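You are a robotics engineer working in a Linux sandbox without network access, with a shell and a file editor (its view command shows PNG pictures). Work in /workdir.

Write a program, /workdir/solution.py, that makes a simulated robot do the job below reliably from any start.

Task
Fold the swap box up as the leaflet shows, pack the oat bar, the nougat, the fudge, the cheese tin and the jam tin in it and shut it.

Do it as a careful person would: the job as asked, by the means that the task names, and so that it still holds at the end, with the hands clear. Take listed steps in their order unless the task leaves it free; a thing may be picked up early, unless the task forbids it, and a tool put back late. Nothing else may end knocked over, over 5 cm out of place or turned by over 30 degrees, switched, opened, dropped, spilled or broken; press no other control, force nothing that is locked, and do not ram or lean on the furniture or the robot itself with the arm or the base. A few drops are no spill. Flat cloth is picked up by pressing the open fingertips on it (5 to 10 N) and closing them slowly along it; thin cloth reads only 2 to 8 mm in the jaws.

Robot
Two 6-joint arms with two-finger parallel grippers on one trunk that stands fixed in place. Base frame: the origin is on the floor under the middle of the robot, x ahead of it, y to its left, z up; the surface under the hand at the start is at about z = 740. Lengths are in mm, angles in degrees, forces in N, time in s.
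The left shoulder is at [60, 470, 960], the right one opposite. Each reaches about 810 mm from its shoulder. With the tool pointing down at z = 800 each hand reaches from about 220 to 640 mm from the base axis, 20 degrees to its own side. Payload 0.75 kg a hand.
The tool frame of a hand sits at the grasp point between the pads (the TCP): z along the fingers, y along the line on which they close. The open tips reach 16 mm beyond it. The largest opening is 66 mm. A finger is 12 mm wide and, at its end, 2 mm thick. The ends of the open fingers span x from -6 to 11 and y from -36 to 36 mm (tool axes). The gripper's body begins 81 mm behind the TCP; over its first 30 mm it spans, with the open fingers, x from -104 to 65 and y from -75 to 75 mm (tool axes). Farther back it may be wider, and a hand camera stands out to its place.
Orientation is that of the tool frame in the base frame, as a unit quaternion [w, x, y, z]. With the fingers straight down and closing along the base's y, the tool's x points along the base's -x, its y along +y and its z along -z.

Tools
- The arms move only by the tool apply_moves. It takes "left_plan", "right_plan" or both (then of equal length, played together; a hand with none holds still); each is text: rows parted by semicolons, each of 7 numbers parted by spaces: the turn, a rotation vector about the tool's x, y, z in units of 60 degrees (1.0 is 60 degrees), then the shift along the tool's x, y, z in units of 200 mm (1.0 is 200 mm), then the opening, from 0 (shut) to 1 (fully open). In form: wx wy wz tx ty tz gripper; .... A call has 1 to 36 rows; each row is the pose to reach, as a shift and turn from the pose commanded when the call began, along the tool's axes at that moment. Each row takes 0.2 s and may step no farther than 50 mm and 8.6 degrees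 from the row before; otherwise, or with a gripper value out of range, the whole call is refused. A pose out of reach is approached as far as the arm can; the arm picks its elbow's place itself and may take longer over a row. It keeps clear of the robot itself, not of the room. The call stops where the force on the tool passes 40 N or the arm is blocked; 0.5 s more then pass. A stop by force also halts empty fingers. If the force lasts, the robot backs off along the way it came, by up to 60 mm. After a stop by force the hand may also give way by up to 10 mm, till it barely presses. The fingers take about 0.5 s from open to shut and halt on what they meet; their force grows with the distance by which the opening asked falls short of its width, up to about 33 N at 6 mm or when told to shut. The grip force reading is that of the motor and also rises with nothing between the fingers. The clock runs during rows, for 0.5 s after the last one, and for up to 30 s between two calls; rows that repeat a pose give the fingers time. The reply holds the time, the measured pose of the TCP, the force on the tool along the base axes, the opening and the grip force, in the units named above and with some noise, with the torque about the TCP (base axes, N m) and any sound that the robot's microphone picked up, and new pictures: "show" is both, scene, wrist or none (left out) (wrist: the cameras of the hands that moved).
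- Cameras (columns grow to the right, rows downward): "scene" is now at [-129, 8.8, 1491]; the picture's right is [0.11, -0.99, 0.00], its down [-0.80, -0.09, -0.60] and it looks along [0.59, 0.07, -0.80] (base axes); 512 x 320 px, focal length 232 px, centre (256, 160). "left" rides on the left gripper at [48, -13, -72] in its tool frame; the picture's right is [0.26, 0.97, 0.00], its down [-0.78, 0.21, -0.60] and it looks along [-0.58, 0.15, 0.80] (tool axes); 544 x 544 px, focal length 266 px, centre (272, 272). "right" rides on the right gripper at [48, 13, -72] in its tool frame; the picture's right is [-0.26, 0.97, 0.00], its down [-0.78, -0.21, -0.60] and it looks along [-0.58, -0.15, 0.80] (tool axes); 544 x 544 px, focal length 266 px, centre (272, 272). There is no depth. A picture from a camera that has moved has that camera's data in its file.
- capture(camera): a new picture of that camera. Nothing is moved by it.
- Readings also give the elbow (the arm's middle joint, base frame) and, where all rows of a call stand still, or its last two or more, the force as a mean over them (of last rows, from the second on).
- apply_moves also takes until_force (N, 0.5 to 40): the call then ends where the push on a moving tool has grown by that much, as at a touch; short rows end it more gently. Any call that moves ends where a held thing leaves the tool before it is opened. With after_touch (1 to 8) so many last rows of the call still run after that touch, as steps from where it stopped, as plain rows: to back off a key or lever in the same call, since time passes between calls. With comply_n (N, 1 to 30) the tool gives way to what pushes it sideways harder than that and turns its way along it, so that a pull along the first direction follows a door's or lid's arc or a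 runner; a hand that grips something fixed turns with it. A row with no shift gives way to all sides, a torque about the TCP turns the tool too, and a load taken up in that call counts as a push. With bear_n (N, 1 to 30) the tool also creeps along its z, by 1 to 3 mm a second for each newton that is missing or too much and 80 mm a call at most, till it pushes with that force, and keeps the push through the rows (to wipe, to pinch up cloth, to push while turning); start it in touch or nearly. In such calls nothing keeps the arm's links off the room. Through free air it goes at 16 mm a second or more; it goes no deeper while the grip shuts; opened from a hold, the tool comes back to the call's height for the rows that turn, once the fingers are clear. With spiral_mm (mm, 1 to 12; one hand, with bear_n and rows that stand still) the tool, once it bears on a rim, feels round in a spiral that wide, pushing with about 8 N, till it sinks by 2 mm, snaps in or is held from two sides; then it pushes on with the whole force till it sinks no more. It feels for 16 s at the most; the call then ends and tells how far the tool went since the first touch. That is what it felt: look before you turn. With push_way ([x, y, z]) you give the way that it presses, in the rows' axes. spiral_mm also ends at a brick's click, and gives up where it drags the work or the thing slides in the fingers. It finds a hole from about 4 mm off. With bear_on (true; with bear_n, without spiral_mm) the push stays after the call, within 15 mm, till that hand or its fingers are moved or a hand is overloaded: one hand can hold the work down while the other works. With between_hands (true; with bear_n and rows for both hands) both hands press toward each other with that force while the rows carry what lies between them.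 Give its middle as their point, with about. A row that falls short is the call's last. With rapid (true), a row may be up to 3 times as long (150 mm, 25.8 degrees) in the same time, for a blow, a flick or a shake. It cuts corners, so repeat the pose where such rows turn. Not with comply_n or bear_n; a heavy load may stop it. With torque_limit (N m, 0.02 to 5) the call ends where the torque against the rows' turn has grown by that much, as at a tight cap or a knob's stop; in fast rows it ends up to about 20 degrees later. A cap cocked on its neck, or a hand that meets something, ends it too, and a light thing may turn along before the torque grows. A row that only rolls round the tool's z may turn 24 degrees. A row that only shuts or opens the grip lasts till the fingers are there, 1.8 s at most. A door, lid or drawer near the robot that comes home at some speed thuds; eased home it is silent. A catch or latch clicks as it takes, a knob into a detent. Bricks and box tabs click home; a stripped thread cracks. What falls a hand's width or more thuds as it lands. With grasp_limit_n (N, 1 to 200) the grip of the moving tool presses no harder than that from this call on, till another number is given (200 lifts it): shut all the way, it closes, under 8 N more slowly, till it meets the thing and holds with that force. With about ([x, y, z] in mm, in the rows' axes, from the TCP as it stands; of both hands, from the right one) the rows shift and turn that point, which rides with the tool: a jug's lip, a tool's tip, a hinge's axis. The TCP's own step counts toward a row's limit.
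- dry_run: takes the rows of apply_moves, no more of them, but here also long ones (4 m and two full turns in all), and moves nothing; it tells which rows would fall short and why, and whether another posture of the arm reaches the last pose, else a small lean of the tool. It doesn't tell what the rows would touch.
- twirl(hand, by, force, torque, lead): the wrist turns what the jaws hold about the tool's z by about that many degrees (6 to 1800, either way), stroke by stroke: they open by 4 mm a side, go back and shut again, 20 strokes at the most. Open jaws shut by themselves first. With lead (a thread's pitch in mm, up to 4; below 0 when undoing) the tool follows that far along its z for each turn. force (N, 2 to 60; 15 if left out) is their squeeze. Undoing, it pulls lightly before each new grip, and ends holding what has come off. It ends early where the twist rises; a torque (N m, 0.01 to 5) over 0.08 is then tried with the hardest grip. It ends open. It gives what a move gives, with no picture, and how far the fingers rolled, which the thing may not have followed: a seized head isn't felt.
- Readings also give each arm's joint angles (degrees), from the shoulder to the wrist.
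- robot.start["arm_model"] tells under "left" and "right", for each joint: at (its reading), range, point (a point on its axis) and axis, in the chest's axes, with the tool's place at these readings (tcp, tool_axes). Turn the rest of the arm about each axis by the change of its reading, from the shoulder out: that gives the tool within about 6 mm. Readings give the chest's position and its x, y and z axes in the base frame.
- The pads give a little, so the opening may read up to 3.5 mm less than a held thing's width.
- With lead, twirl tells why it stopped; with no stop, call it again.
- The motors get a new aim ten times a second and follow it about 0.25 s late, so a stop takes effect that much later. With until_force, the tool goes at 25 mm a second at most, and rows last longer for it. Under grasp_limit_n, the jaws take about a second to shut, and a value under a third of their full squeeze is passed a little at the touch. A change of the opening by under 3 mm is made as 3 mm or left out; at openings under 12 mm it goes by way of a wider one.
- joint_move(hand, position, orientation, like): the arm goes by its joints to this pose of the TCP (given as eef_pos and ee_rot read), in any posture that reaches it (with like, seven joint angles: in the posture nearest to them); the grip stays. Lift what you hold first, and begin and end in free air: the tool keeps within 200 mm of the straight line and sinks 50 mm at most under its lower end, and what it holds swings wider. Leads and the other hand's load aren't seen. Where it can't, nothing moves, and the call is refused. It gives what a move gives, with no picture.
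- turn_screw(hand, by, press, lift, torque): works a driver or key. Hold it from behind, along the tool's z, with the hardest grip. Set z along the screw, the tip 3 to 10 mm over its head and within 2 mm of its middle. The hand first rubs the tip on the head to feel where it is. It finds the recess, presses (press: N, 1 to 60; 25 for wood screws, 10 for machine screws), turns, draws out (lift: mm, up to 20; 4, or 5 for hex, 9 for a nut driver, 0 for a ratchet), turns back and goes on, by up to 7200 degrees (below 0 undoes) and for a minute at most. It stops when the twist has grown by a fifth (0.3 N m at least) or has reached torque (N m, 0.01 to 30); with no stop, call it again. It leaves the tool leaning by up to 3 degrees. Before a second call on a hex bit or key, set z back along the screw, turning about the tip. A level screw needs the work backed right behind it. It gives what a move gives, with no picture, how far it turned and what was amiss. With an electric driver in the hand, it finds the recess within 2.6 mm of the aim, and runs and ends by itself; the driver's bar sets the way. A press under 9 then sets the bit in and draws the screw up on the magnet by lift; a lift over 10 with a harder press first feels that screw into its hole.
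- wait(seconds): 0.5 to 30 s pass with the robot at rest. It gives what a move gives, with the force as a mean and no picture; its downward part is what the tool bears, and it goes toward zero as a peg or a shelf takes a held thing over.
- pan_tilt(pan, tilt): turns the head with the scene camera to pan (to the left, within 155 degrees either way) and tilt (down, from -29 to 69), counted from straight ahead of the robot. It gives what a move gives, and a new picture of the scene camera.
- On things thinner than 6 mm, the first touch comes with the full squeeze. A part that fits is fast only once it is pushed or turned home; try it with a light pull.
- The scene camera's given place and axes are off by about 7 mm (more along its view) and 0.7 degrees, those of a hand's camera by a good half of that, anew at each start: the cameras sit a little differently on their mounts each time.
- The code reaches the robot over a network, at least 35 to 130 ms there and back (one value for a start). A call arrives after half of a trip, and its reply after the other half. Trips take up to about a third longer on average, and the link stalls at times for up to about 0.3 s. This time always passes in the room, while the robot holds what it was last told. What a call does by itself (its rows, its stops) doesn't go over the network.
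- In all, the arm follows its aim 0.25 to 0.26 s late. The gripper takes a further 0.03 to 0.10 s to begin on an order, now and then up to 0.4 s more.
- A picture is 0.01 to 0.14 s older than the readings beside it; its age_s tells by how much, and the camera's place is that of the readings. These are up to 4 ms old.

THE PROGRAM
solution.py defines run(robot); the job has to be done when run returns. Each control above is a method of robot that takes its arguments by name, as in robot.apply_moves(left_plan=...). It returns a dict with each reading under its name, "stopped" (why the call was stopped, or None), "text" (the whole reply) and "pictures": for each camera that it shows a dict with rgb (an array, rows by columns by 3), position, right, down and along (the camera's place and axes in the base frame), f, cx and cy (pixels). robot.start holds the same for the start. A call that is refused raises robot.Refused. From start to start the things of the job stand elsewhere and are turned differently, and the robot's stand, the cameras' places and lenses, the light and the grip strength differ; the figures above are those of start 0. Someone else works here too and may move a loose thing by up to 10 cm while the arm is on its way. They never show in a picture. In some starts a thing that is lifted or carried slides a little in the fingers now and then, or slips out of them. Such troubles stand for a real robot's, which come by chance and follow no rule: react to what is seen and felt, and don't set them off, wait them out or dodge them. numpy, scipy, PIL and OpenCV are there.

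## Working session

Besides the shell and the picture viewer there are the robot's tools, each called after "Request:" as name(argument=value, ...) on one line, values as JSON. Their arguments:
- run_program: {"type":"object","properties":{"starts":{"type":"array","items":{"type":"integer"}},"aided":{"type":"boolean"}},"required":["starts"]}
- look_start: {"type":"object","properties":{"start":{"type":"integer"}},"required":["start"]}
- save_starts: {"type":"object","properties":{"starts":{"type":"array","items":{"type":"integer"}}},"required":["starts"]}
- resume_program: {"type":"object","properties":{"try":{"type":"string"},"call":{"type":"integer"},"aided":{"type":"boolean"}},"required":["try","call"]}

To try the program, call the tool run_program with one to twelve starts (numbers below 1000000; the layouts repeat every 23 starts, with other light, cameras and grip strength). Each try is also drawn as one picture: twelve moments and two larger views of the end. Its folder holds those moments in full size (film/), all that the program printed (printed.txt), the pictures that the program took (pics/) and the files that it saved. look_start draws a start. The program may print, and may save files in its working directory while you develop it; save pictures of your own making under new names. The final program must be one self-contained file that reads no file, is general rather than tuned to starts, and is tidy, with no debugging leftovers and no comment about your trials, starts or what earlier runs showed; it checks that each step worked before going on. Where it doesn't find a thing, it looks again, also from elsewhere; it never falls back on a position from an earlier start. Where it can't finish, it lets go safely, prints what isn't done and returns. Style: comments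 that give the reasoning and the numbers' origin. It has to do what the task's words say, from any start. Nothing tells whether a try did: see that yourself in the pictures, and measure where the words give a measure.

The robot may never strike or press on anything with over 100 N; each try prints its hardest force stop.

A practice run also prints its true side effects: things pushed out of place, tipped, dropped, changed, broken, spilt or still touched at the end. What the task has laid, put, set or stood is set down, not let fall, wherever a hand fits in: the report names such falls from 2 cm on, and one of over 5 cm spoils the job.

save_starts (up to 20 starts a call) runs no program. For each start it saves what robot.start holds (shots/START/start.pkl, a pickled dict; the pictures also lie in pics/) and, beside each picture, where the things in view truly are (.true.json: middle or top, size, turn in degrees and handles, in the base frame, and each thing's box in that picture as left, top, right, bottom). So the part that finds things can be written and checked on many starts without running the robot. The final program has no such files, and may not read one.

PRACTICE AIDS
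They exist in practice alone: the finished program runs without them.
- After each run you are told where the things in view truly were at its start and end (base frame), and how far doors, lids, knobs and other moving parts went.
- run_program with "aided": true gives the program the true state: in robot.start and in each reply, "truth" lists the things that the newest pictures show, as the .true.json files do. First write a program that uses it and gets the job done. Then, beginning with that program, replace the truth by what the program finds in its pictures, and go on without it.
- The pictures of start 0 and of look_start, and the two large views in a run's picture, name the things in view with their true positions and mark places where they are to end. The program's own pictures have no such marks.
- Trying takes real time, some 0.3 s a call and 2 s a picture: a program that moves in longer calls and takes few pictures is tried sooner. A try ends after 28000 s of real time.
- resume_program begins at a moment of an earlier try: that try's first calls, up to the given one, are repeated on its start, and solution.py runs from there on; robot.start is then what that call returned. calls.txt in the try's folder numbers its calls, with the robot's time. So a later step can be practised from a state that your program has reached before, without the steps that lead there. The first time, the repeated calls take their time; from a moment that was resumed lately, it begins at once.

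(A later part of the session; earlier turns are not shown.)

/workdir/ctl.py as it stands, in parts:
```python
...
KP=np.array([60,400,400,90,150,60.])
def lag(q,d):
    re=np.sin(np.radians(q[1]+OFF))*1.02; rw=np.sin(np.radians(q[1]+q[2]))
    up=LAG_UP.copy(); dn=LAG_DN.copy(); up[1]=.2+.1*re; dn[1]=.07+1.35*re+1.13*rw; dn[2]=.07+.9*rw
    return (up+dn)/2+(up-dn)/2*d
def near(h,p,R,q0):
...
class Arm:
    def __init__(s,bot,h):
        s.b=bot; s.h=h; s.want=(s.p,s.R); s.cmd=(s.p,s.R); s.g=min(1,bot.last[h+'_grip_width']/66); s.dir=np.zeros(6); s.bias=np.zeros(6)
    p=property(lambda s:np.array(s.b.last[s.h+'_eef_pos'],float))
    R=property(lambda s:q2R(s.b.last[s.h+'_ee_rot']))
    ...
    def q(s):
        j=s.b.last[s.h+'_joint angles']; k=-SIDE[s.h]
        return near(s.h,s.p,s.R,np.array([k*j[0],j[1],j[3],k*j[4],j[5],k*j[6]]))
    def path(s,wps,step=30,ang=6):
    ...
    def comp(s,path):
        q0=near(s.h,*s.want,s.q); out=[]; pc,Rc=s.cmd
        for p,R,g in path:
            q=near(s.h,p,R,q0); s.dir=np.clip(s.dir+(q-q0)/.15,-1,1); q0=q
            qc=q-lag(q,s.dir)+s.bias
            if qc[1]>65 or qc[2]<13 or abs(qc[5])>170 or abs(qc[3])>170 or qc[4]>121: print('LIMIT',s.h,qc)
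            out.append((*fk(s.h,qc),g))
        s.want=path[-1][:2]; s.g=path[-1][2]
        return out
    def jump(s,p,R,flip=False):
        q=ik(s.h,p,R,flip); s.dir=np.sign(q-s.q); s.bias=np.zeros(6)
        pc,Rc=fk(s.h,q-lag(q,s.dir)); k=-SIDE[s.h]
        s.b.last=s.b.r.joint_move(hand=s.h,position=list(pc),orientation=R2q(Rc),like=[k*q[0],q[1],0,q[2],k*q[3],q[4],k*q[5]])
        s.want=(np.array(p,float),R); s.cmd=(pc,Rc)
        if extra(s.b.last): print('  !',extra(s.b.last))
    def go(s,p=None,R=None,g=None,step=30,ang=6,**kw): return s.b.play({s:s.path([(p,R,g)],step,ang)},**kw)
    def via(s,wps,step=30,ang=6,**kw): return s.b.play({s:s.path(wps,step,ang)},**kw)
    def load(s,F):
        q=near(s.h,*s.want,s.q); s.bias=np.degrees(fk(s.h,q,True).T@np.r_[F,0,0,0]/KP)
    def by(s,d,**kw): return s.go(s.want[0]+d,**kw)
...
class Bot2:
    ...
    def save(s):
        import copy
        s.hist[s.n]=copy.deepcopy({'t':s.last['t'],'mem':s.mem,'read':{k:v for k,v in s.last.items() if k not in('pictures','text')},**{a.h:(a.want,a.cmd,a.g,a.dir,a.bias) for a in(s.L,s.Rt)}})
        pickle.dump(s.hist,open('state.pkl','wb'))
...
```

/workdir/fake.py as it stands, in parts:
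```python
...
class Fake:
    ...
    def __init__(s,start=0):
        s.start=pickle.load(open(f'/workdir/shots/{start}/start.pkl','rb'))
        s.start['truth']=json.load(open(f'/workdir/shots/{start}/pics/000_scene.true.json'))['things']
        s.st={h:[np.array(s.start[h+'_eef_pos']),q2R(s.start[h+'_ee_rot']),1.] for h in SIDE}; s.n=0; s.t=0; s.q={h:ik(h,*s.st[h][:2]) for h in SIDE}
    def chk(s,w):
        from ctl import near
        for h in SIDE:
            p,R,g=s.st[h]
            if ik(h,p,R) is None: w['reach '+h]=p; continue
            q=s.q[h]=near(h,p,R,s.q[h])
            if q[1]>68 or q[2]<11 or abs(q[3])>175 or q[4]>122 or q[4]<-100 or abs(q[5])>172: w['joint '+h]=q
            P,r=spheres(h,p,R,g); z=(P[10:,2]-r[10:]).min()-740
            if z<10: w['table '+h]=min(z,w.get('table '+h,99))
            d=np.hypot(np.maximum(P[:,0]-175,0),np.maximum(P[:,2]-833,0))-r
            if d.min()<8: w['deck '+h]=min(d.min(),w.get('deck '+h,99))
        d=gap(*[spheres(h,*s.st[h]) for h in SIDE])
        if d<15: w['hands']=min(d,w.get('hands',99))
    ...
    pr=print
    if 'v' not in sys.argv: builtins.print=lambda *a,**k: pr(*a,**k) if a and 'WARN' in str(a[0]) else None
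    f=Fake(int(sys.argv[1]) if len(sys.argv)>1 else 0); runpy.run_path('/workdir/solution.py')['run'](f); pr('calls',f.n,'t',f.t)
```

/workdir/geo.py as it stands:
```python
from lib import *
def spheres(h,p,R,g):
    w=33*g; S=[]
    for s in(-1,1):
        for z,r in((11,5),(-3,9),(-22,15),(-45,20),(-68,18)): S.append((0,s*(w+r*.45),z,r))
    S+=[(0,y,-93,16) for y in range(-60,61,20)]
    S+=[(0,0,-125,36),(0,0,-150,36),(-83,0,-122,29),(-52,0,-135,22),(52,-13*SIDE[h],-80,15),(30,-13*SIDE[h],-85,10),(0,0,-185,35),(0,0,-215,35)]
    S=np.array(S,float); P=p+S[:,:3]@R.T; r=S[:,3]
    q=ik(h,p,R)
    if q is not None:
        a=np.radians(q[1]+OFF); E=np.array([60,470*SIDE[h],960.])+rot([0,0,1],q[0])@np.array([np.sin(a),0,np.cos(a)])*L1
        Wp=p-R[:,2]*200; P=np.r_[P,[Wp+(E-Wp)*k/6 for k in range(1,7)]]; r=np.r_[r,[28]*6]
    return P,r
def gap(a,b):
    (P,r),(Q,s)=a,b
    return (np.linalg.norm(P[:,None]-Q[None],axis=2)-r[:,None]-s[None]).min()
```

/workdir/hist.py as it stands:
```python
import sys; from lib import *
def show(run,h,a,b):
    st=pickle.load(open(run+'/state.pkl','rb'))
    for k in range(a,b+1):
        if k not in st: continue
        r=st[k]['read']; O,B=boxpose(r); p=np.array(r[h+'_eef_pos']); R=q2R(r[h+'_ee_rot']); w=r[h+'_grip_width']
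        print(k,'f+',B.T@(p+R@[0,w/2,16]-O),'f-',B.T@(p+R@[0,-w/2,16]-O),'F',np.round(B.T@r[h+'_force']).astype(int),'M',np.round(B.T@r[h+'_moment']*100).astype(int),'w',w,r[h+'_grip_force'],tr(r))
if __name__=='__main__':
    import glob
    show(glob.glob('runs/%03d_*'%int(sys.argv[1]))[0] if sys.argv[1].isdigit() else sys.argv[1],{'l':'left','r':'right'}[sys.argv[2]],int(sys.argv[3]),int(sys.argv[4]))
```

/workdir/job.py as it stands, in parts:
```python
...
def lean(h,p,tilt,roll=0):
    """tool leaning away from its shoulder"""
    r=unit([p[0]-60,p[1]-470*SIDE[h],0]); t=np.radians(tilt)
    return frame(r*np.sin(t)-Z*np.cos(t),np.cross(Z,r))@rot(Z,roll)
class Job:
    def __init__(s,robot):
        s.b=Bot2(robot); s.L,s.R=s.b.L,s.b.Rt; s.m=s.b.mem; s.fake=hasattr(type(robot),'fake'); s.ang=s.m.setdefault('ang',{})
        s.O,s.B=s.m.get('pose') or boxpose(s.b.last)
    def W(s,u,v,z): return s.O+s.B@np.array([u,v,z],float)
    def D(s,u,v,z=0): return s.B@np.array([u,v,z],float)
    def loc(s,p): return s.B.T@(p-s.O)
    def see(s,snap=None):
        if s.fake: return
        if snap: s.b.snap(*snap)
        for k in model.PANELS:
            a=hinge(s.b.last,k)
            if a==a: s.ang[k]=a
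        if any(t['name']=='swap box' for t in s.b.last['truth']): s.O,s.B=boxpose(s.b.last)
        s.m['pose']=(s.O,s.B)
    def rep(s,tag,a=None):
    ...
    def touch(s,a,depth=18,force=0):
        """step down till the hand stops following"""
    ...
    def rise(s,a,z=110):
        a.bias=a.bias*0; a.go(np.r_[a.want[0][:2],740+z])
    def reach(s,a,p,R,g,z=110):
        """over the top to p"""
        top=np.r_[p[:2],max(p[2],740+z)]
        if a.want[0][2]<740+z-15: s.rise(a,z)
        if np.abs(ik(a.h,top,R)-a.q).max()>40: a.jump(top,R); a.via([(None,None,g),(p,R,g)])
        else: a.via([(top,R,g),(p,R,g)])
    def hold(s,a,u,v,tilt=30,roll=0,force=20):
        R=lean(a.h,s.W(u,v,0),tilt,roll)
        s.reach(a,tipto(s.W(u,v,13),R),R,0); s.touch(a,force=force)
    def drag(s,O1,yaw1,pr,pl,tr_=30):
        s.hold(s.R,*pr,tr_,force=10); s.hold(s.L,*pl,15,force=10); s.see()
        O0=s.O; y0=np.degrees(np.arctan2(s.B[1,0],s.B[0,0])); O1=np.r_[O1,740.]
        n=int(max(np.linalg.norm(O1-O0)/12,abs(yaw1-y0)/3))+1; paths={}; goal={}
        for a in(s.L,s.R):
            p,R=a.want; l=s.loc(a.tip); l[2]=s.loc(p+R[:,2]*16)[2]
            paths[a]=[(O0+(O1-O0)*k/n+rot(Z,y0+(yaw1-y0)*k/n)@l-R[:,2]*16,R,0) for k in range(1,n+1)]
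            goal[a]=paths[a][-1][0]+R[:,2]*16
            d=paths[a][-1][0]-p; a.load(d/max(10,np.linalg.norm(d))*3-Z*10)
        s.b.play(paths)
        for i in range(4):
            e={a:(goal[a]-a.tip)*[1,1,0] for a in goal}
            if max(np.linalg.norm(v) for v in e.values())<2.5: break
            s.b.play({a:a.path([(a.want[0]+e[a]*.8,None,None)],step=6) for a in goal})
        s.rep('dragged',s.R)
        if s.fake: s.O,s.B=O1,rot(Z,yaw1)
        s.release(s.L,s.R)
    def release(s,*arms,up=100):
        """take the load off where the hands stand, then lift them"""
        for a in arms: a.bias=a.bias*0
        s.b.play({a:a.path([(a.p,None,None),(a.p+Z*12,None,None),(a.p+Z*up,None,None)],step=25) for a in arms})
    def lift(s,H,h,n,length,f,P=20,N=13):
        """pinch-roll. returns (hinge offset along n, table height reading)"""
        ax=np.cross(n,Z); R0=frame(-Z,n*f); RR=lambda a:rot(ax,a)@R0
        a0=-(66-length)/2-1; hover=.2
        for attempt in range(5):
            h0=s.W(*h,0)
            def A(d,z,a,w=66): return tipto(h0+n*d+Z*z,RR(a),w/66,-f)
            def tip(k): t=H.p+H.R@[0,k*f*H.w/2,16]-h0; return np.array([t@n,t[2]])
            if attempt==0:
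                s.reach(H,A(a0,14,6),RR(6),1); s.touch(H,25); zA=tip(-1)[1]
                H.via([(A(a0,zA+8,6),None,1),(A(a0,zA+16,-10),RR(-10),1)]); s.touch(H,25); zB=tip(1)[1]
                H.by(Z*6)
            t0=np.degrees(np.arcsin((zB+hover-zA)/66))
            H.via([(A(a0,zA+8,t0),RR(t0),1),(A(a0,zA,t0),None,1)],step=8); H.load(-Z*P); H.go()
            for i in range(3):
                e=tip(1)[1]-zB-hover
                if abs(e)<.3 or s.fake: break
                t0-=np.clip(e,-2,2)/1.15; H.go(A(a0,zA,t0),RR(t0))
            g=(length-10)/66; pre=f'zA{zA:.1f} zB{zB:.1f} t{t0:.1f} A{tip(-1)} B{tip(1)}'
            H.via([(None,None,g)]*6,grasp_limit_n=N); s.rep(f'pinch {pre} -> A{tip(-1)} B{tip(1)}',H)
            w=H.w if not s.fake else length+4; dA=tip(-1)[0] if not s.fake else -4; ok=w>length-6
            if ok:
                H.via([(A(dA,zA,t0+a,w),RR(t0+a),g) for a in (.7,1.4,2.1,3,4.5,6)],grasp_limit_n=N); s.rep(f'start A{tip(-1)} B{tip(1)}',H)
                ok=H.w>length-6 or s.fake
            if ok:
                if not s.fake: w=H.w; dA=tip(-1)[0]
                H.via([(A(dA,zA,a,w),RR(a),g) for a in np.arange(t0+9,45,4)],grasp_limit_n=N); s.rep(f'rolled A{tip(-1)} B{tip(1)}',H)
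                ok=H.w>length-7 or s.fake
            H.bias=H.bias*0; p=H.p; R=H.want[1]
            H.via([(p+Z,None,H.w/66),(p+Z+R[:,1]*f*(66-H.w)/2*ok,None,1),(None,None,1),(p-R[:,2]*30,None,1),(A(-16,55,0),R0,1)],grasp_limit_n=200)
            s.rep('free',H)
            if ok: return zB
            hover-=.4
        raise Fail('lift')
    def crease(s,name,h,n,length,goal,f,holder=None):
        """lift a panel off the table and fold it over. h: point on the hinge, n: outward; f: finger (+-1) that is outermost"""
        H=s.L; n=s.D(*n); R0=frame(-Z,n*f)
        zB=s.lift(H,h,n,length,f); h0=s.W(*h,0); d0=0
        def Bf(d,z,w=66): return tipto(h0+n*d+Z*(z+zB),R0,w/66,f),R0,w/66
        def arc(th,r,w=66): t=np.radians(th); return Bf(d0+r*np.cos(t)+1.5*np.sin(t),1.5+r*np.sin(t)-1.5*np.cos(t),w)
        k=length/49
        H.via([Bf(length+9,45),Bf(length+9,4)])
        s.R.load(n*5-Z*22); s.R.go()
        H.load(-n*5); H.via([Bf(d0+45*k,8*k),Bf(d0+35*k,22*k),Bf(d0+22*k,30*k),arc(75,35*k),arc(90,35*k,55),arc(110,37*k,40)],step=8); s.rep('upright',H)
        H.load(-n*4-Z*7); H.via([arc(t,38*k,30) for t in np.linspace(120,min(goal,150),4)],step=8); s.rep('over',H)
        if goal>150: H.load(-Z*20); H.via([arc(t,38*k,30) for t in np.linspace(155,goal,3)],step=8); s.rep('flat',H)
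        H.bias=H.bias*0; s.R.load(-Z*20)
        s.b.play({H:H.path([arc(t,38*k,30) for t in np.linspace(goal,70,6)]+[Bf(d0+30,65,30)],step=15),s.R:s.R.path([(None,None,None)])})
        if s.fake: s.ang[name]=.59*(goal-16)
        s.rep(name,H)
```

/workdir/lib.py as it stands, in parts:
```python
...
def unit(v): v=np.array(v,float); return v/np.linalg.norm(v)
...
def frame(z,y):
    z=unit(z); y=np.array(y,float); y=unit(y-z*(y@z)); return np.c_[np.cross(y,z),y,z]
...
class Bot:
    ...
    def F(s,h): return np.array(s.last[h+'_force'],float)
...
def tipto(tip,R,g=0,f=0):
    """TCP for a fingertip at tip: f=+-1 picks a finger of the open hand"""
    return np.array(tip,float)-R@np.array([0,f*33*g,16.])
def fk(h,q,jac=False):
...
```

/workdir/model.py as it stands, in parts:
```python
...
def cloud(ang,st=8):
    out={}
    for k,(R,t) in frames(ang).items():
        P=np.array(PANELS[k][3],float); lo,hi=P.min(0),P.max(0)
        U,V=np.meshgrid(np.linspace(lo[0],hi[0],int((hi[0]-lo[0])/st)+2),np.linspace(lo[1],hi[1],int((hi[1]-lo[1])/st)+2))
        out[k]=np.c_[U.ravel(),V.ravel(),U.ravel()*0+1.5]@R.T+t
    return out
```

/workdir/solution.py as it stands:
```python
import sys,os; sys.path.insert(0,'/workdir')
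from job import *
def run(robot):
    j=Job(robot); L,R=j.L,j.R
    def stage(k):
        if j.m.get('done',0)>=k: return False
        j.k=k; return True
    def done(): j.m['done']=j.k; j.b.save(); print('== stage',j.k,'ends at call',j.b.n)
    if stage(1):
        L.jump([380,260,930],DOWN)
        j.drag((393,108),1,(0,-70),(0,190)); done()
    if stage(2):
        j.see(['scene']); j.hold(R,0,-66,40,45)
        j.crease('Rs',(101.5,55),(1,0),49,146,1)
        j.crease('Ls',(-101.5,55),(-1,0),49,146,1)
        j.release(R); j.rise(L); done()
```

```bash
cd /workdir && python3 - <<'E'
import numpy as np
np.set_printoptions(precision=2,suppress=True,linewidth=200)
D=np.load('/tmp/D.npy')
for d in D[(D[:,-2]==27)&(D[:,-3]==1)&(D[:,-1]>22)&(D[:,-1]<45)]:
    print(int(d[-1]),'q',d[[1,2,4]].round(1),'e',d[6:12][[0,1,2,4]],'tau',d[12:18][[0,1,2,4]].round(1),'dir',d[18:24][[1,2,4]].round(0),'bias',d[24:30][[1,2,4]].round(1),'z',d[30])
E
```

```text
23 q [51.2 64.3 59.9] e [-0.1   0.36 -0.18  0.47] tau [ 0.  -1.8 -1.2 -0.2] dir [ 1.  1. -1.] bias [0. 0. 0.] z 773.3
24 q [51.6 64.5 59.3] e [-0.12  0.36 -0.08  0.27] tau [-0.1 -1.8 -1.   0. ] dir [ 1.  1. -1.] bias [0. 0. 0.] z 768.9
25 q [52.1 64.5 58.8] e [-0.12  0.44 -0.08  0.18] tau [ 0.2 -1.5 -0.9 -0. ] dir [ 1.  1. -1.] bias [0. 0. 0.] z 764.1
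26 q [52.2 64.5 58.6] e [-0.12  0.13 -0.1   0.4 ] tau [-0.2 -5.8 -3.4 -0.2] dir [ 1.  1. -1.] bias [0. 0. 0.] z 763.2
27 q [65.5 37.  85.9] e [-0.01  0.63  0.64 -0.2 ] tau [-0.1  1.9  3.6  3.1] dir [ 1. -1.  1.] bias [0. 0. 0.] z 768.0
28 q [66.3 36.3 86. ] e [ 0.05  1.01 -0.1   0.75] tau [-0.3  1.8  3.6  3.4] dir [ 1. -1. -1.] bias [0. 0. 0.] z 763.5
29 q [66.4 36.2 85.4] e [ 0.    0.76 -0.3   0.57] tau [-0.6 -1.4 -0.6  0.2] dir [ 1. -1. -1.] bias [0. 0. 0.] z 762.7
30 q [66.3 36.4 85. ] e [0.05 0.28 0.01 0.57] tau [-0.2 -1.4  2.5  3.7] dir [ 1. -1. -1.] bias [0. 0. 0.] z 762.3
31 q [66.1 35.5 86.5] e [ 0.03  3.32 -0.84  0.5 ] tau [-0.1  1.9  0.4 -0.8] dir [-1. -1.  1.] bias [0. 0. 0.] z 769.0
32 q [58.5 52.4 71. ] e [ 0.06  0.51 -0.44  0.7 ] tau [ 0.2 -6.1 -4.  -0.7] dir [ 1.  1. -1.] bias [0. 0. 0.] z 758.4
33 q [58.2 53.  70.5] e [ 0.02 -1.39 -0.67  0.24] tau [  0.3 -12.5  -7.4  -0.6] dir [ 1.  1. -1.] bias [ 1.6  0.8 -0. ] z 758.6
34 q [57.8 53.8 70.3] e [-0.1  -1.76  0.14  0.04] tau [ -0.3 -12.9  -6.7   0.2] dir [ 1.  1. -1.] bias [ 1.6  0.8 -0. ] z 758.3
35 q [52.8 63.5 60.4] e [ 0.45  0.47 -0.29 -0.29] tau [ 0.5 -6.4 -7.3 -3.4] dir [-1.  1. -1.] bias [ 1.6  0.8 -0. ] z 761.7
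36 q [41.8 97.  31.5] e [ 0.3  -0.16 -0.42 -0.26] tau [-0.2 -3.9 -3.4 -0.3] dir [-0.  1.  1.] bias [ 1.6  0.8 -0. ] z 770.4
37 q [50.5 57.8 71.6] e [-0.05  0.25  1.07 -0.45] tau [0.4 1.6 3.8 2.6] dir [ 1. -1.  1.] bias [ 0.  0. -0.] z 810.6
38 q [56.3 56.3 68.8] e [-0.17  0.1   0.63  0.09] tau [ 0.3 -0.9  0.4  0.9] dir [ 1. -1. -1.] bias [ 0.  0. -0.] z 761.3
39 q [56.6 56.3 68.8] e [-0.02 -1.22 -0.13  0.05] tau [ 0.3 -8.3 -3.3  1.1] dir [ 1. -1. -1.] bias [ 1.6  0.8 -0.1] z 758.7
40 q [57.  55.6 69.5] e [-0.   -1.17 -0.18 -0.34] tau [-0.4 -7.6 -2.4  1.5] dir [ 1. -1.  1.] bias [ 1.6  0.8 -0.1] z 758.4
41 q [57.2 55.1 70.3] e [-0.15 -0.94 -0.65  0.46] tau [ -0.2 -10.4  -6.1  -0.5] dir [ 1. -1.  1.] bias [ 1.6  0.8 -0.1] z 758.5
42 q [52.3 64.4 60.3] e [ 0.21  0.67 -0.6  -0.25] tau [-0.3 -4.3 -4.5 -2.1] dir [-1.  1. -1.] bias [ 1.6  0.8 -0.1] z 760.9
43 q [48.2 61.6 69.8] e [-0.11  1.99  1.11 -0.42] tau [ 0.2  2.4  0.9 -0.4] dir [-1. -1.  1.] bias [ 0.  0. -0.] z 813.2
44 q [56.1 57.4 68.7] e [-0.13  0.26  0.92  0.12] tau [0.3 0.3 3.5 3.3] dir [ 1. -1. -1.] bias [ 0.  0. -0.] z 758.2
```

```bash
cd /workdir && python3 - <<'E'
s=open('ctl.py').read()
s=s.replace("def lag(q,d):","def lag(q,d,press=0):")
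s=s.replace("    return (up+dn)/2+(up-dn)/2*d","    dn[1:3]=up[1:3]+(dn-up)[1:3]*np.clip(1-press/18,0,1)\n    return (up+dn)/2+(up-dn)/2*d")
s=s.replace("qc=q-lag(q,s.dir)+s.bias","qc=q-lag(q,s.dir,s.press if s.bias.any() else 0)+s.bias")
s=s.replace("s.bias=np.degrees(fk(s.h,q,True).T@np.r_[F,0,0,0]/KP)","s.bias=np.degrees(fk(s.h,q,True).T@np.r_[F,0,0,0]/KP); s.press=-F[2]")
s=s.replace("s.dir=np.zeros(6); s.bias=np.zeros(6)\n","s.dir=np.zeros(6); s.bias=np.zeros(6); s.press=20\n",1)
open('ctl.py','w').write(s)
s=open('job.py').read()
s=s.replace("tr_,force=10); s.hold(s.L,*pl,15,force=10)","tr_,force=14); s.hold(s.L,*pl,15,force=14)").replace("*3-Z*10)","*4-Z*14)")
s=s.replace("s.reach(H,A(a0,14,6),RR(6),1); s.touch(H,25); zA=tip(-1)[1]","s.reach(H,A(a0,14,6),RR(6),1); s.touch(H,25); zA=tip(-1)[1]")
s=s.replace("H.via([(A(a0,zA+8,6),None,1),(A(a0,zA+16,-10),RR(-10),1)])","H.via([(A(a0,zA+8,6),None,1),(A(a0,zA+14,-8),RR(-8),1)])")
open('job.py','w').write(s)
E
python3 fake.py 0
```

```text
  WARN call 52 {'deck left': np.float64(7.0)}
calls 66 t 83.6000000000004
```

Request:
run_program(starts=[0], aided=true)

```text
start 0: the program crashed; ended at 130 s after 83 calls; force stops 0; side effects: swap box is still touched; picture: runs/028_start0/film.png
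truly, at the start (base frame, mm): swap box middle [438.0, 59.0, 741.0], turned 7.0 degrees; oat bar middle [308.0, -228.0, 749.0], turned -107.0 degrees; swap box inside top [438.0, 61.0, 743.0], turned 7.0 degrees; nougat middle [391.0, -214.0, 749.0], turned -106.0 degrees; fudge middle [455.0, -247.0, 748.0], turned -93.0 degrees; cheese tin middle [252.0, -349.0, 749.0], turned -81.0 degrees; jam tin middle [475.0, -328.0, 749.0], turned -88.0 degrees; swap box left side middle [313.0, 44.0, 741.0], turned to 0.0 degrees (shut 90.0, open 0.0); swap box left front ear middle [327.0, -73.0, 741.0], turned to -0.0 degrees (shut 90.0, open 0.0); swap box front wall middle [452.0, -56.0, 741.0], turned to -0.0 degrees (shut 90.0, open 0.0); swap box wall top middle [455.0, -84.0, 741.0], turned to -0.0 degrees (shut 90.0, open 0.0); swap box left back ear middle [299.0, 159.0, 741.0], turned to 0.0 degrees (shut 90.0, open 0.0); swap box inner wall middle [459.0, -111.0, 741.0], turned to 0.0 degrees (shut 90.0, open 0.0); swap box back wall middle [424.0, 175.0, 741.0], turned to -0.0 degrees (shut 90.0, open 0.0); swap box right side middle [563.0, 74.0, 741.0], turned to 0.0 degrees (shut 90.0, open 0.0); swap box right front ear middle [577.0, -42.0, 741.0], turned to -0.0 degrees (shut 90.0, open 0.0)
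truly, at the end (base frame, mm): swap box middle [396.0, 105.0, 741.0], turned 8.0 degrees; oat bar middle [308.0, -228.0, 749.0], turned -107.0 degrees; swap box inside top [395.0, 106.0, 743.0], turned 8.0 degrees; nougat middle [391.0, -214.0, 749.0], turned -106.0 degrees; fudge middle [455.0, -247.0, 748.0], turned -93.0 degrees; cheese tin middle [252.0, -349.0, 749.0], turned -81.0 degrees; jam tin middle [475.0, -328.0, 749.0], turned -88.0 degrees; swap box front wall middle [412.0, -10.0, 742.0], turned to 0.1 degrees (shut 90.0, open 0.0); swap box wall top middle [416.0, -38.0, 742.0], turned to -0.0 degrees (shut 90.0, open 0.0); swap box left side middle [271.0, 87.0, 741.0], turned to 0.0 degrees (shut 90.0, open 0.0); swap box inner wall middle [420.0, -65.0, 742.0], turned to -0.0 degrees (shut 90.0, open 0.0); swap box left back ear middle [254.0, 201.0, 742.0], turned to 0.1 degrees (shut 90.0, open 0.0); swap box right front ear middle [523.0, 4.0, 764.0], turned to -1.3 degrees (shut 90.0, open 0.0); swap box left front ear middle [288.0, -30.0, 742.0], turned to 0.2 degrees (shut 90.0, open 0.0); swap box right side middle [505.0, 121.0, 764.0], turned to 68.5 degrees (shut 90.0, open 0.0); swap box back wall middle [379.0, 220.0, 742.0], turned to 0.0 degrees (shut 90.0, open 0.0)
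truly, parts that move: swap box left side turns from 90 (shut) to 0 (open) degrees: 0 at the start, 0 to 0.4 on the way, 0 at the end; swap box left front ear turns from 90 (shut) to 0 (open) degrees: -0 at the start, -0 to 0.2 on the way, 0.2 at the end; swap box front wall turns from 90 (shut) to 0 (open) degrees: -0 at the start, -0 to 0.2 on the way, 0.1 at the end; swap box wall top turns from 90 (shut) to 0 (open) degrees: -0 at the start, -0 to -0 on the way, -0 at the end; swap box left back ear turns from 90 (shut) to 0 (open) degrees: 0 at the start, 0 to 0.1 on the way, 0.1 at the end; swap box inner wall turns from 90 (shut) to 0 (open) degrees: 0 at the start, 0 to 0 on the way, -0 at the end; swap box back wall turns from 90 (shut) to 0 (open) degrees: -0 at the start, -0 to 0.2 on the way, 0 at the end; swap box right side turns from 90 (shut) to 0 (open) degrees: 0 at the start, 0 to 135 on the way, 68.5 at the end
.3  0.2 -0.4] F[ 4 -4 22] w49 box[403, 104, 741]y3t0 Rs=22
#43 rolled A[2.6 5.8] B[34.6 34.9] e[ 2.5 -0.8  0.2] F[ 7 -5 14] w43 box[403, 104, 741]y3t0 Rs=62
#44 free e[ 0.1  0.6 -1.5] F[-11   9   0] w66 box[402, 104, 741]y4t0 Rs=27
#47 upright e[-1.1 -0.1 -2.6] F[ 14 -10  -6] w41 box[396, 105, 741]y8t0 Rs=99
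#48 over e[-1.3 -1.5  0.7] F[11 -6  3] w30 box[396, 105, 741]y8t0 Rs=135 Rbe=-1 Rfe=-1
#49 Rs e[-0.2  0.  -1.4] F[-10   9   1] w30 box[395, 105, 741]y8t0 Rs=69 Rbe=-1 Rfe=-1
LIMIT left [ -62.5   25.   114.6   12.9   36.6 -171. ]
LIMIT left [ -62.5   26.9  114.6   13.    36.1 -171.2]
  ! 58 left hand out of reach, approached as far as the arm can: row 1 (row 1: the arm would meet the robot's body; short by 9.0 mm and 1.0 degrees)
LIMIT left [ -62.5   24.   114.4   12.2   38.1 -170.1]
#62 pinch zA4.3 zB9.7 t4.8 A[-9.   4.2] B[56.7  9.9] -> A[3.7 4.4] B[42.5  7.8] e[ 0.3  2.3 -1. ] F[ 2 -2  5] w39 box[395, 105, 741]y8t0 Rfe=-1 Rs=69
#63 free e[-1.3 -1.4  8.7] F[ 2 -5 -6] w66 box[395, 105, 741]y8t0 Rfe=-1 Rs=69
#67 pinch zA4.3 zB9.7 t4.1 A[-7.2  4.4] B[58.2  9.3] -> A[1.9 4.3] B[41.  7.] e[ 1.9  5.1 -1.1] F[ 3 -2  6] w39 box[395, 105, 741]y8t0 Rfe=-1 Rs=69
#68 free e[-0.  -1.7  7.3] F[ 0 -1 -5] w66 box[396, 105, 741]y8t0 Rfe=-1 Rs=68
#73 pinch zA4.3 zB9.7 t4.2 A[-7.7  4.2] B[58.   9.1] -> A[7.3 4.5] B[46.1  7.8] e[-3.1  5.5 -0.6] F[ 1 -3  4] w39 box[396, 105, 741]y8t0 Rfe=-1 Rs=68
#74 free e[ 2.  -2.2  8.4] F[ 0 -1 -5] w66 box[396, 105, 741]y8t0 Rfe=-1 Rs=68
#77 pinch zA4.3 zB9.7 t3.8 A[-7.6  4.3] B[58.1  8.8] -> A[3.2 4.5] B[42.3  7.2] e[ 0.7  4.  -0.7] F[ 1 -1  5] w39 box[396, 105, 741]y8t0 Rfe=-1 Rs=68
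#78 free e[-2.3 -2.4  9.4] F[ 0  0 -6] w66 box[396, 105, 741]y8t0 Rfe=-1 Rs=68
#81 pinch zA4.3 zB9.7 t3.4 A[-7.1  4.3] B[58.7  8.5] -> A[2.8 4.4] B[42.   6.8] e[ 1.   4.7 -0.7] F[1 0 6] w39 box[396, 105, 741]y8t0 Rfe=-1 Rs=68
#82 free e[ 1.4 -0.6  8.4] F[ 0  0 -6] w66 box[396, 105, 741]y8t0 Rfe=-1 Rs=68
Traceback (most recent call last):
  File "solution.py", line 15, in run
    j.crease('Ls',(-101.5,55),(-1,0),49,146,1)
    ~~~~~~~~^^^^^^^^^^^^^^^^^^^^^^^^^^^^^^^^^^
  File "/workdir/job.py", line 114, in crease
    zB=s.lift(H,h,n,length,f); h0=s.W(*h,0); d0=0
  File "/workdir/job.py", line 110, in lift
    raise Fail('lift')
job.Fail: lift
```

```bash
cd /workdir && head -8 runs/028_start0/printed.txt; python3 hist.py 28 r 9 14;  python3 hist.py 28 l 9 14; python3 hist.py 28 l 50 59
```

```text
#16 dragged e[ 31.8 -27.1   0.8] F[  3 -17  20] w0 box[405, 103, 741]y3t0 Rw=1
== stage 1 ends at call 17
#34 pinch zA3.8 zB1.1 t-2.2 A[-8.6  3.7] B[57.2  1.3] -> A[-8.5  3.6] B[50.5  0.8] e[-2.3  0.9 -0.3] F[ 0  0 22] w59 box[404, 104, 741]y3t0
#35 start A[-8.5  3.6] B[50.1  7.3] e[-0.1  1.2 -0.3] F[ 6 -5 20] w59 box[404, 104, 741]y3t0 Rs=8
#36 rolled A[0.8 5.8] B[29.4 32.1] e[ 2.1  1.5 -4.8] F[ 7 -5 10] w39 box[403, 104, 741]y3t0 Rs=16
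#37 free e[ 0.9  0.9 -0.6] F[-11   8   1] w66 box[403, 104, 741]y4t0 Rs=16
#41 pinch zA3.8 zB1.1 t-2.9 A[-8.4  4.2] B[57.4  0.8] -> A[-1.8  3.8] B[47.1  0.8] e[-0.7  0.3  0.2] F[-2  1 19] w49 box[403, 104, 741]y3t0 Rs=16
#42 start A[-1.9  3.5] B[46.6  6. ] e[-0.3  0.2 -0.4] F[ 4 -4 22] w49 box[403, 104, 741]y3t0 Rs=22
9 f+ [ -2.5 -69.9   8. ] f- [ -2.5 -69.9   8. ] F [ 9  8 10] M [-5 18 -6] w 0.0 26.2 box[440, 62, 741]y7t0
10 f+ [ -2.5 -70.1   7.7] f- [ -2.5 -70.1   7.7] F [ 7  7 11] M [ 4  5 -9] w 0.0 25.7 box[440, 62, 741]y7t0
11 f+ [ -2.6 -69.9   7.7] f- [ -2.6 -69.9   7.7] F [ 8  7 11] M [-4  8 -5] w 0.0 25.6 box[440, 62, 741]y7t0
12 f+ [ -9.6 -70.2   8.6] f- [ -9.6 -70.2   8.6] F [  1 -11  16] M [ 16 -17   0] w 0.0 25.5 box[409, 98, 741]y4t0 Rw=1
13 f+ [ -9.5 -69.9   8.6] f- [ -9.5 -69.9   8.6] F [  3 -13  16] M [ 14 -18   3] w 0.0 25.4 box[407, 100, 741]y4t0 Rw=1
14 f+ [-10.  -70.    8.5] f- [-10.  -70.    8.5] F [  1 -16  19] M [  9 -15  -1] w 0.0 26.0 box[405, 102, 741]y3t0 Rw=1
9 f+ [ -1.9 186.8   5.4] f- [ -1.9 186.8   5.4] F [-4  2  8] M [20 21 -3] w 0.0 26.1 box[440, 62, 741]y7t0
10 f+ [ -1.4 186.5   5.2] f- [ -1.4 186.5   5.2] F [-5  4 17] M [33 32  0] w 0.0 25.4 box[440, 62, 741]y7t0
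11 f+ [ -1.1 186.8   5.2] f- [ -1.1 186.8   5.2] F [ 1 -2 16] M [14 17 -1] w 0.0 25.4 box[440, 62, 741]y7t0
12 f+ [ -4.8 195.6   5.1] f- [ -4.8 195.6   5.1] F [ 5 -7  9] M [-8 -9 -4] w 0.0 25.8 box[409, 98, 741]y4t0 Rw=1
13 f+ [ -4.7 195.3   5.4] f- [ -4.7 195.3   5.4] F [ 4 -5 13] M [-1 -1 -5] w 0.0 25.7 box[407, 100, 741]y4t0 Rw=1
14 f+ [ -4.8 195.2   5.1] f- [ -4.8 195.2   5.1] F [ 4 -4 12] M [ -8 -13   5] w 0.0 25.7 box[405, 102, 741]y3t0 Rw=1
50 f+ [143.2  41.4  96.6] f- [113.4  44.3  96.6] F [ 2 -2 -4] M [-14 -11  -2] w 29.9 0.0 box[395, 105, 741]y8t0 Rs=69 Rbe=-1 Rfe=-1
52 f+ [-160.2   55.6   21.8] f- [-94.7  54.9  14.8] F [ 1 -1  3] M [15  8 -6] w 65.9 0.0 box[395, 105, 741]y8t0 Rfe=-1 Rs=69
53 f+ [-160.1   56.3   17. ] f- [-94.6  55.8  10. ] F [0 1 2] M [21  9 -4] w 65.9 0.1 box[395, 105, 741]y8t0 Rfe=-1 Rs=69
54 f+ [-160.1   56.4   14.2] f- [-94.6  55.9   7. ] F [-1  1  3] M [ 19   8 -11] w 65.9 0.0 box[395, 105, 741]y8t0 Rfe=-1 Rs=69
55 f+ [-159.8   56.8   11.6] f- [-94.3  56.3   4.4] F [-3  4  9] M [23 -6 -3] w 65.9 0.0 box[395, 105, 741]y8t0 Rfe=-1 Rs=69
56 f+ [-159.5   56.3   11.5] f- [-94.4  56.1   4.3] F [-2  5 14] M [ 28 -22   5] w 65.5 0.1 box[395, 105, 741]y8t0 Rfe=-1 Rs=69
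57 f+ [-158.2   53.5   10.4] f- [-93.   53.7  19.3] F [ 2 -7 -4] M [21  8  8] w 65.9 0.1 box[396, 105, 741]y8t0 Rfe=-1 Rs=69
58 f+ [-157.8   54.1    9.7] f- [-92.5  54.1  18.8] F [ 0  0 -1] M [-9  4  3] w 65.9 0.1 box[396, 105, 741]y8t0 Rfe=-1 Rs=69
59 f+ [-158.2   55.7   22.2] f- [-92.9  55.8  31.3] F [ 1 -2 -5] M [2 2 4] w 65.9 0.1 box[396, 105, 741]y8t0 Rfe=-1 Rs=69
```

```bash
cd /workdir && tail -22 runs/025_start0/printed.txt | cut -c1-200; ls runs/025_start0/pics | head -30
```

```text
hold r #5 tip[466.2  -0.2 745.5] e[0.6 2.9 2.5] F[-9.4 -9.7 18. ] w0.0 box[439, 61, 741]y7t0
press 8 A [-92.8   4. ] B [-158.3    2.2] [-4.   2.1 14.7] 65.5 box[440, 61, 741]y7t0
shut 9 A [-103.3    3.9] B [-147.9    2.7] [-4.5  5.5 17.5] 44.6 box[440, 61, 741]y7t0
roll 10 A [-103.8    5.1] B [-146.8   14.2] [-9.1 11.6 21.9] 43.9 box[440, 61, 741]y7t0 Ls=14
roll 11 A [-103.8    5.7] B [-145.    20.6] [-8.   9.6 20.5] 43.9 box[440, 61, 741]y7t0 Ls=22
roll 12 A [-103.2    6.3] B [-141.8   27.1] [-7.9  8.4 19.9] 43.9 box[440, 61, 741]y7t0 Ls=30
roll 13 A [-102.1    7.6] B [-133.3   38.5] [-5.8  7.6 20. ] 43.9 box[440, 61, 741]y7t0 Ls=46
open 14 A [-99.2   6.2] B [-146.9   51.7] [10.6 -7.6 -2.9] 65.9 box[441, 60, 741]y7t0 Ls=18
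out 15 A [-83.6  30.4] B [-141.    62.9] [ 9.3 -8.2 -3.5] 65.9 box[441, 60, 741]y7t0 Ls=18
outside 16 A [-99.5   5.3] B [-165.4    4.9] [ 1.5 -1.4  2.8] 65.9 box[441, 60, 741]y7t0 Ls=18
up 18 A [-62.9  29.2] B [-128.8   29.8] [-9.   2.1 -3.2] 65.9 box[441, 60, 741]y7t0 Ls=54
fold 19 A [-34.6  35.1] B [-100.5   35.1] [-11.5   7.1   2.7] 65.9 box[441, 61, 741]y7t0 Ls=91
  back 20 A [-72.1  26.4] B [-138.    26.2] [ 5.6 -8.6 -4. ] 65.9 box[442, 61, 741]y7t0 Ls=44
fold 21 A [-15.1  34. ] B [-81.   34.2] [-12.2   8.4   1.4] 65.9 box[444, 63, 741]y4t0 Ls=116
  back 22 A [-70.6  28.3] B [-136.5   27.9] [ 5.7 -8.2 -4.4] 65.9 box[444, 63, 741]y4t0 Ls=58
fold 23 A [-8.  25.8] B [-73.9  26.2] [-16.3  10.5   8.4] 65.9 box[445, 63, 741]y3t0 Lbe=-5 Ls=138 Lfe=-5
  back 24 A [-62.8  32.9] B [-128.6   32.7] [ 6.6 -8.2 -4. ] 65.9 box[445, 63, 741]y3t0 Ls=70
fold 25 A [-2.2 23. ] B [-68.4  23.6] [-19.6  14.7  21.8] 66.2 box[445, 63, 741]y3t0 Lbe=-24 Ls=147 Lfe=-24
  back 26 A [-59.1  34.9] B [-124.9   34.5] [ 7.3 -9.  -3.6] 65.9 box[446, 63, 741]y3t0 Lbe=-14 Ls=78 Lfe=-14
fold 27 A [ 4.7 16.4] B [-61.4  16.4] [-19.   12.8  26.4] 66.2 box[446, 62, 741]y3t0 Lbe=-78 Ls=161 Lfe=-78
  back 28 A [-53.   36.5] B [-118.7   36.5] [ 7.4 -8.8 -4. ] 65.9 box[446, 62, 741]y3t0 Lbe=-37 Ls=85 Lfe=-37
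wait 28 A [-53.9  39.2] B [-119.6   39. ] [ 2.9 -2.2 -2.5] 65.9 box[446, 63, 741]y3t0 Lbe=-37 Ls=85 Lfe=-37
000_left.json
000_left.png
000_right.json
000_right.png
000_scene.json
000_scene.png
037_left.json
037_left.png
038_scene.json
038_scene.png
041_left.json
041_left.png
```

```bash
cd /workdir
python3 - <<'E'
s=open('job.py').read()
# calibration on the base
old=s[s.index("            if attempt==0:\n                s.reach(H,A(a0,14,6)"):s.index("            t0=np.degrees(np.arcsin((zB+hover-zA)/66))")]
new='''            if attempt==0:
                s.reach(H,A(-70,14,-9)+Z*10,RR(-9),1); s.touch(H,25); zB=tip(1)[1]-3
                H.via([(H.want[0]+Z*6,None,1),(A(-70,zB+10,5),RR(5),1)]); s.touch(H,25); zA=tip(-1)[1]
                H.by(Z*10)
'''
s=s.replace(old,new).replace("def lift(s,H,h,n,length,f,P=20,N=13)","def lift(s,H,h,n,length,f,P=22,N=15)")
s=s.replace("for a in np.arange(t0+9,45,4)]","for a in np.linspace(t0+11,44,7)]")
s=s.replace("if abs(e)<.3 or s.fake: break","if abs(e)<.35 or s.fake: break")
s=s.replace("s.rep(f'pinch {pre} -> A{tip(-1)} B{tip(1)}',H)","s.rep(f'pinch {pre}',H)").replace("; s.rep(f'start A{tip(-1)} B{tip(1)}',H)","").replace("            s.rep('free',H)\n","            s.see()\n").replace("; s.rep('upright',H)","")
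s+='''    def shift(s,a,O1,force=20):
        """slide the box with the holding hand"""
        s.see(); d=np.r_[O1,740]-s.O
        if np.linalg.norm(d)<4: return
        goal=a.p+d; u=unit(d); a.load(u*6-Z*force); a.go(np.r_[goal[:2],a.want[0][2]],step=10)
        for i in range(4):
            e=(goal-a.p)*[1,1,0]
            if np.linalg.norm(e)<3: break
            a.by(e,step=6)
        a.load(-Z*force); a.go(np.r_[a.p[:2],a.want[0][2]])
        if s.fake: s.O=s.O+d
        s.rep('shifted',a)
    def ear(s,H,su,sv,tilt=0,f=None,e0=-45):
        name={-1:'L',1:'R'}[su]+{-1:'f',1:'b'}[sv]+'e'; s.see()
        f=f or su   # sign of tool y along u
        R=frame(s.D(0,-SIDE[H.h]*np.sin(np.radians(tilt)),-np.cos(np.radians(tilt))),s.D(f,0))
        def P(e,w,r=35,z=24):
            t=np.radians(e); u=su*(102-r*np.sin(t)); v=sv*(88+r*np.cos(t))
            return tipto(s.W(u+su*w/2,v,z),R),R,w/66
        p=P(e0-12,0,38); s.reach(H,p[0]+Z*45,R,0)
        H.via([p]+[P(e,0) for e in range(e0,1,15)]+[P(e,max(0,35*np.sin(np.radians(e))+(e-15)*.3) if e<90 else 62) for e in range(15,91,15)],step=12); s.rep('ear90',H)
        H.via([P(e,35*np.sin(np.radians(e))+25) for e in range(105,151,15)],step=12); s.rep('ear150',H)
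        p=tipto(s.W(su*98,sv*52,24),R)
        H.via([(p,R,.4),(p,R,12.5/66),(p,R,12.5/66),(p,R,12.5/66)],grasp_limit_n=20); s.rep('squeezed',H)
        H.via([P(150,40),P(150,40),P(140,45,z=60),P(140,45,z=95)],grasp_limit_n=200)
        if s.fake: s.ang[name]=88
        s.rep(name)
'''
open('job.py','w').write(s)
E
cat > solution.py <<'E'
import sys,os; sys.path.insert(0,'/workdir')
from job import *
def run(robot):
    j=Job(robot); L,R=j.L,j.R
    def stage(k):
        if j.m.get('done',0)>=k: return False
        j.k=k; return True
    def done(): j.m['done']=j.k; j.b.save(); print('== stage',j.k,'ends at call',j.b.n)
    if stage(1):
        L.jump([380,260,930],DOWN)
        j.drag((410,115),0,(0,-70),(0,190)); done()
    if stage(2):
        j.see(['scene']); j.hold(R,0,-66,40,45); j.shift(R,(412,115))
        j.crease('Ls',(-101.5,55),(-1,0),49,163,1); j.rise(L); j.shift(R,(382,120))
        j.crease('Rs',(101.5,55),(1,0),49,163,1); j.rise(L); done()
    if stage(3):
        j.ear(L,1,1,f=1); j.shift(R,(405,120)); j.ear(L,-1,1,f=-1); done()
    if stage(4):
        j.release(R); j.hold(R,30,-150,35,45); j.ear(L,-1,-1,f=-1)
        j.release(R); j.hold(R,-30,-150,35,45); j.shift(R,(350,130)); j.ear(L,1,-1,20,f=1); j.release(R); done()
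E
python3 fake.py 0
```

```text
  WARN right body near Lfe -0 at Ls
  WARN right body near Lfe -9 at shifted
  WARN right body near Lfe -9 at pinch zA1.1 zB1.1 t0.1 A[-17.7 -14.7] B[ 48.3 -16.6]
  WARN right body near Lfe -9 at rolled A[-7.1 -9.9] B[21.6 16.5]
  WARN right body near Lfe -9 at Rs
  WARN right body near Lfe -9 at ear90
  WARN right body near Lfe -9 at ear150
  WARN right body near Lfe -9 at squeezed
  WARN right body near Lfe -9 at Rbe
  WARN right body near Lfe -12 at shifted
  WARN right body near Lfe -12 at ear90
  WARN right body near Lfe -12 at ear150
  WARN right body near Lfe -12 at squeezed
  WARN right body near Lfe -12 at Lbe
  WARN call 92 {'hands': np.float64(15.0)}
  WARN call 97 {'hands': np.float64(2.0)}
  WARN call 111 {'joint right': array([  62.,   32.,  115., -123.,    5.,  175.])}
calls 111 t 150.7000000000001
```

```bash
cd /workdir && python3 - <<'E'
s=open('fake.py').read()
s=s.replace("        d=gap(*[spheres","        s.log.append((s.n,copy.deepcopy(s.st)))\n        d=gap(*[spheres").replace("s.n=0; s.t=0;","s.n=0; s.t=0; s.log=[];")
s=s.replace("pr('calls',f.n,'t',f.t)","pr('calls',f.n,'t',f.t); pickle.dump(f.log,open('/tmp/fk/log.pkl','wb'))")
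s=s.replace("if a and 'WARN' in str(a[0]) else None","if a and ('WARN' in str(a[0]) or '==' in str(a[0])) else None")
open('fake.py','w').write(s)
E
cat > opt.py <<'E'
"""best holder pose against the other hand's path in the last fake run: opt.py hand a b 'urange' 'vrange' 'angles'"""
import sys; from job import *
from scipy.spatial import cKDTree as KD
h=sys.argv[1]; o='left' if h=='right' else 'right'; a,b=int(sys.argv[2]),int(sys.argv[3]); ur,vr,angs=[eval(x) for x in sys.argv[4:7]]
st=pickle.load(open('/tmp/fk/state.pkl','rb')); log=pickle.load(open('/tmp/fk/log.pkl','rb'))
S=[];Os=[]
for n,x in log:
    if a<=n<b:
        k=max(k for k in st if k<=n+1); O,B=st[k]['mem']['pose']; P,r=geo.spheres(o,*x[o]); S.append(np.c_[(P-O)@B,r]); Os.append(tuple(O.round()))
S=np.unique(np.concatenate(S).round(-1*0)//4*4+2,axis=0); Os=np.array(list(set(Os))); print(Os,len(S))
C=KD(np.concatenate([c for g in angs for c in model.cloud(g).values()]))
def score(x):
    u,v,t,az,roll=x; R=leanb(t,az,roll); m=[]
    for O in Os:
        p=tipto(O+[u,v,3],R); q=ik(h,p,R)
        if q is None: return -99,
        m.append(min(62-q[1],q[2]-16,118-q[4],165-abs(q[5]),abs(q[4])-12)*4+10)
    P,r=geo.spheres(h,p,R,0); P=P-O
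    return min(m),(np.linalg.norm(P[:,None]-S[None,:,:3],axis=2)-r[:,None]-S[None,:,3]).min(),(C.query(P[10:])[0]-r[10:]).min()*1.5
rng=np.random.default_rng(0); lo=np.array([ur[0],vr[0],0,-180,-180]); hi=np.array([ur[1],vr[1],48,180,180])
X=sorted(rng.uniform(lo,hi,(1500,5)),key=lambda x:-min(score(x)))[:5]
for x in X:
    for i in range(150):
        y=np.clip(x+rng.normal(size=5)*[8,8,3,6,8],lo,hi)
        if min(score(y))>min(score(x)): x=y
    print(x.round(),np.array(score(x)))
E
python3 - <<'E'
s=open('/workdir/job.py').read()
s=s.replace("class Job:",'''def leanb(tilt,az,roll):
    """tool whose fingers lean by tilt toward azimuth az (box frame); roll 0: jaws level, big camera ahead"""
    r=rot(Z,az)[:,0]; t=np.radians(tilt)
    return frame(r*np.sin(t)-Z*np.cos(t),np.cross(Z,r))@rot(Z,roll)
class Job:''')
s=s.replace("""    def hold(s,a,u,v,tilt=30,roll=0,force=20):
        R=lean(a.h,s.W(u,v,0),tilt,roll)""","""    def hold(s,a,u,v,tilt=30,roll=0,force=20,az=None):
        R=lean(a.h,s.W(u,v,0),tilt,roll) if az is None else s.B@leanb(tilt,az,roll)""")
open('/workdir/job.py','w').write(s)
E
sed -i 's/101.5,55/101.5,62/g' solution.py; python3 fake.py 0 | grep ==; python3 opt.py right 20 84 '(-30,30)' '(-80,-30)' '[{"Ls":a,"Rs":a} for a in (0,45,85,120)]'
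```

```text
== stage 1 ends at call 16
== stage 2 ends at call 70
== stage 3 ends at call 84
== stage 4 ends at call 111Traceback (most recent call last):
  File "/workdir/opt.py", line 9, in <module>
    k=max(k for k in st if k<=n+1); O,B=st[k]['mem']['pose']; P,r=geo.spheres(o,*x[o]); S.append(np.c_[(P-O)@B,r]); Os.append(tuple(O.round()))
                                        ~~~~~~~~~~~~^^^^^^^^
KeyError: 'pose'
```

```bash
cd /workdir && python3 - <<'E'
s=open('job.py').read()
s=s.replace("        if s.fake: return\n        if snap","        if s.fake: s.m['pose']=(s.O,s.B); return\n        if snap")
open('job.py','w').write(s)
E
python3 fake.py 0 >/dev/null; python3 opt.py right 20 84 '(-30,30)' '(-80,-30)' '[{"Ls":a,"Rs":a} for a in (0,45,85,120)]';  python3 opt.py right 90 111 '(-60,60)' '(-185,-100)' '[{"Ls":85,"Rs":85,"Lfe":a,"Rfe":a} for a in (-37,0,90)]'
```

```text
[[410. 115. 740.]
 [382. 120. 740.]
 [405. 120. 740.]] 6179
[ -30.  -79.   41.   90. -149.] [62.  53.3 53.8]
[-17. -80.  41.  94. 135.] [52.9 53.1 54. ]
[ -3. -80.  38.  89. -47.] [51.8 50.1 50.9]
[ -30.  -80.   27.   58. -154.] [52.6 42.3 42. ]
[  -7.  -80.   40.   86. -141.] [56.2 57.4 58.8]
[[350. 130. 740.]
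 [405. 120. 740.]] 1794
[  22. -185.   44.   87.  173.] [ 80.   80.2 126.4]
[   1. -185.   48.   98.  -85.] [ 72.4  75.9 101.9]
[  35. -185.   47.   83. -102.] [ 77.2  77.2 118. ]
[  18. -185.   45.   91. -180.] [ 77.3  78.1 128.9]
[  32. -185.   47.   85. -105.] [ 76.4  76.1 116.5]
```

```bash
cd /workdir && python3 - <<'E'
s=open('solution.py').read()
s=s.replace("j.hold(R,0,-66,40,45)","j.hold(R,0,-64,38,-45,az=90)").replace("j.hold(R,30,-150,35,45)","j.hold(R,0,-125,42,-45,az=90)").replace("j.release(R); j.hold(R,-30,-150,35,45); ","")
open('solution.py','w').write(s)
E
python3 fake.py 0
```

```text
== stage 1 ends at call 16
== stage 2 ends at call 71
== stage 3 ends at call 85
  WARN call 93 {'hands': np.float64(-24.0)}
  WARN call 94 {'hands': np.float64(6.0)}
== stage 4 ends at call 106
calls 106 t 145.50000000000023
```

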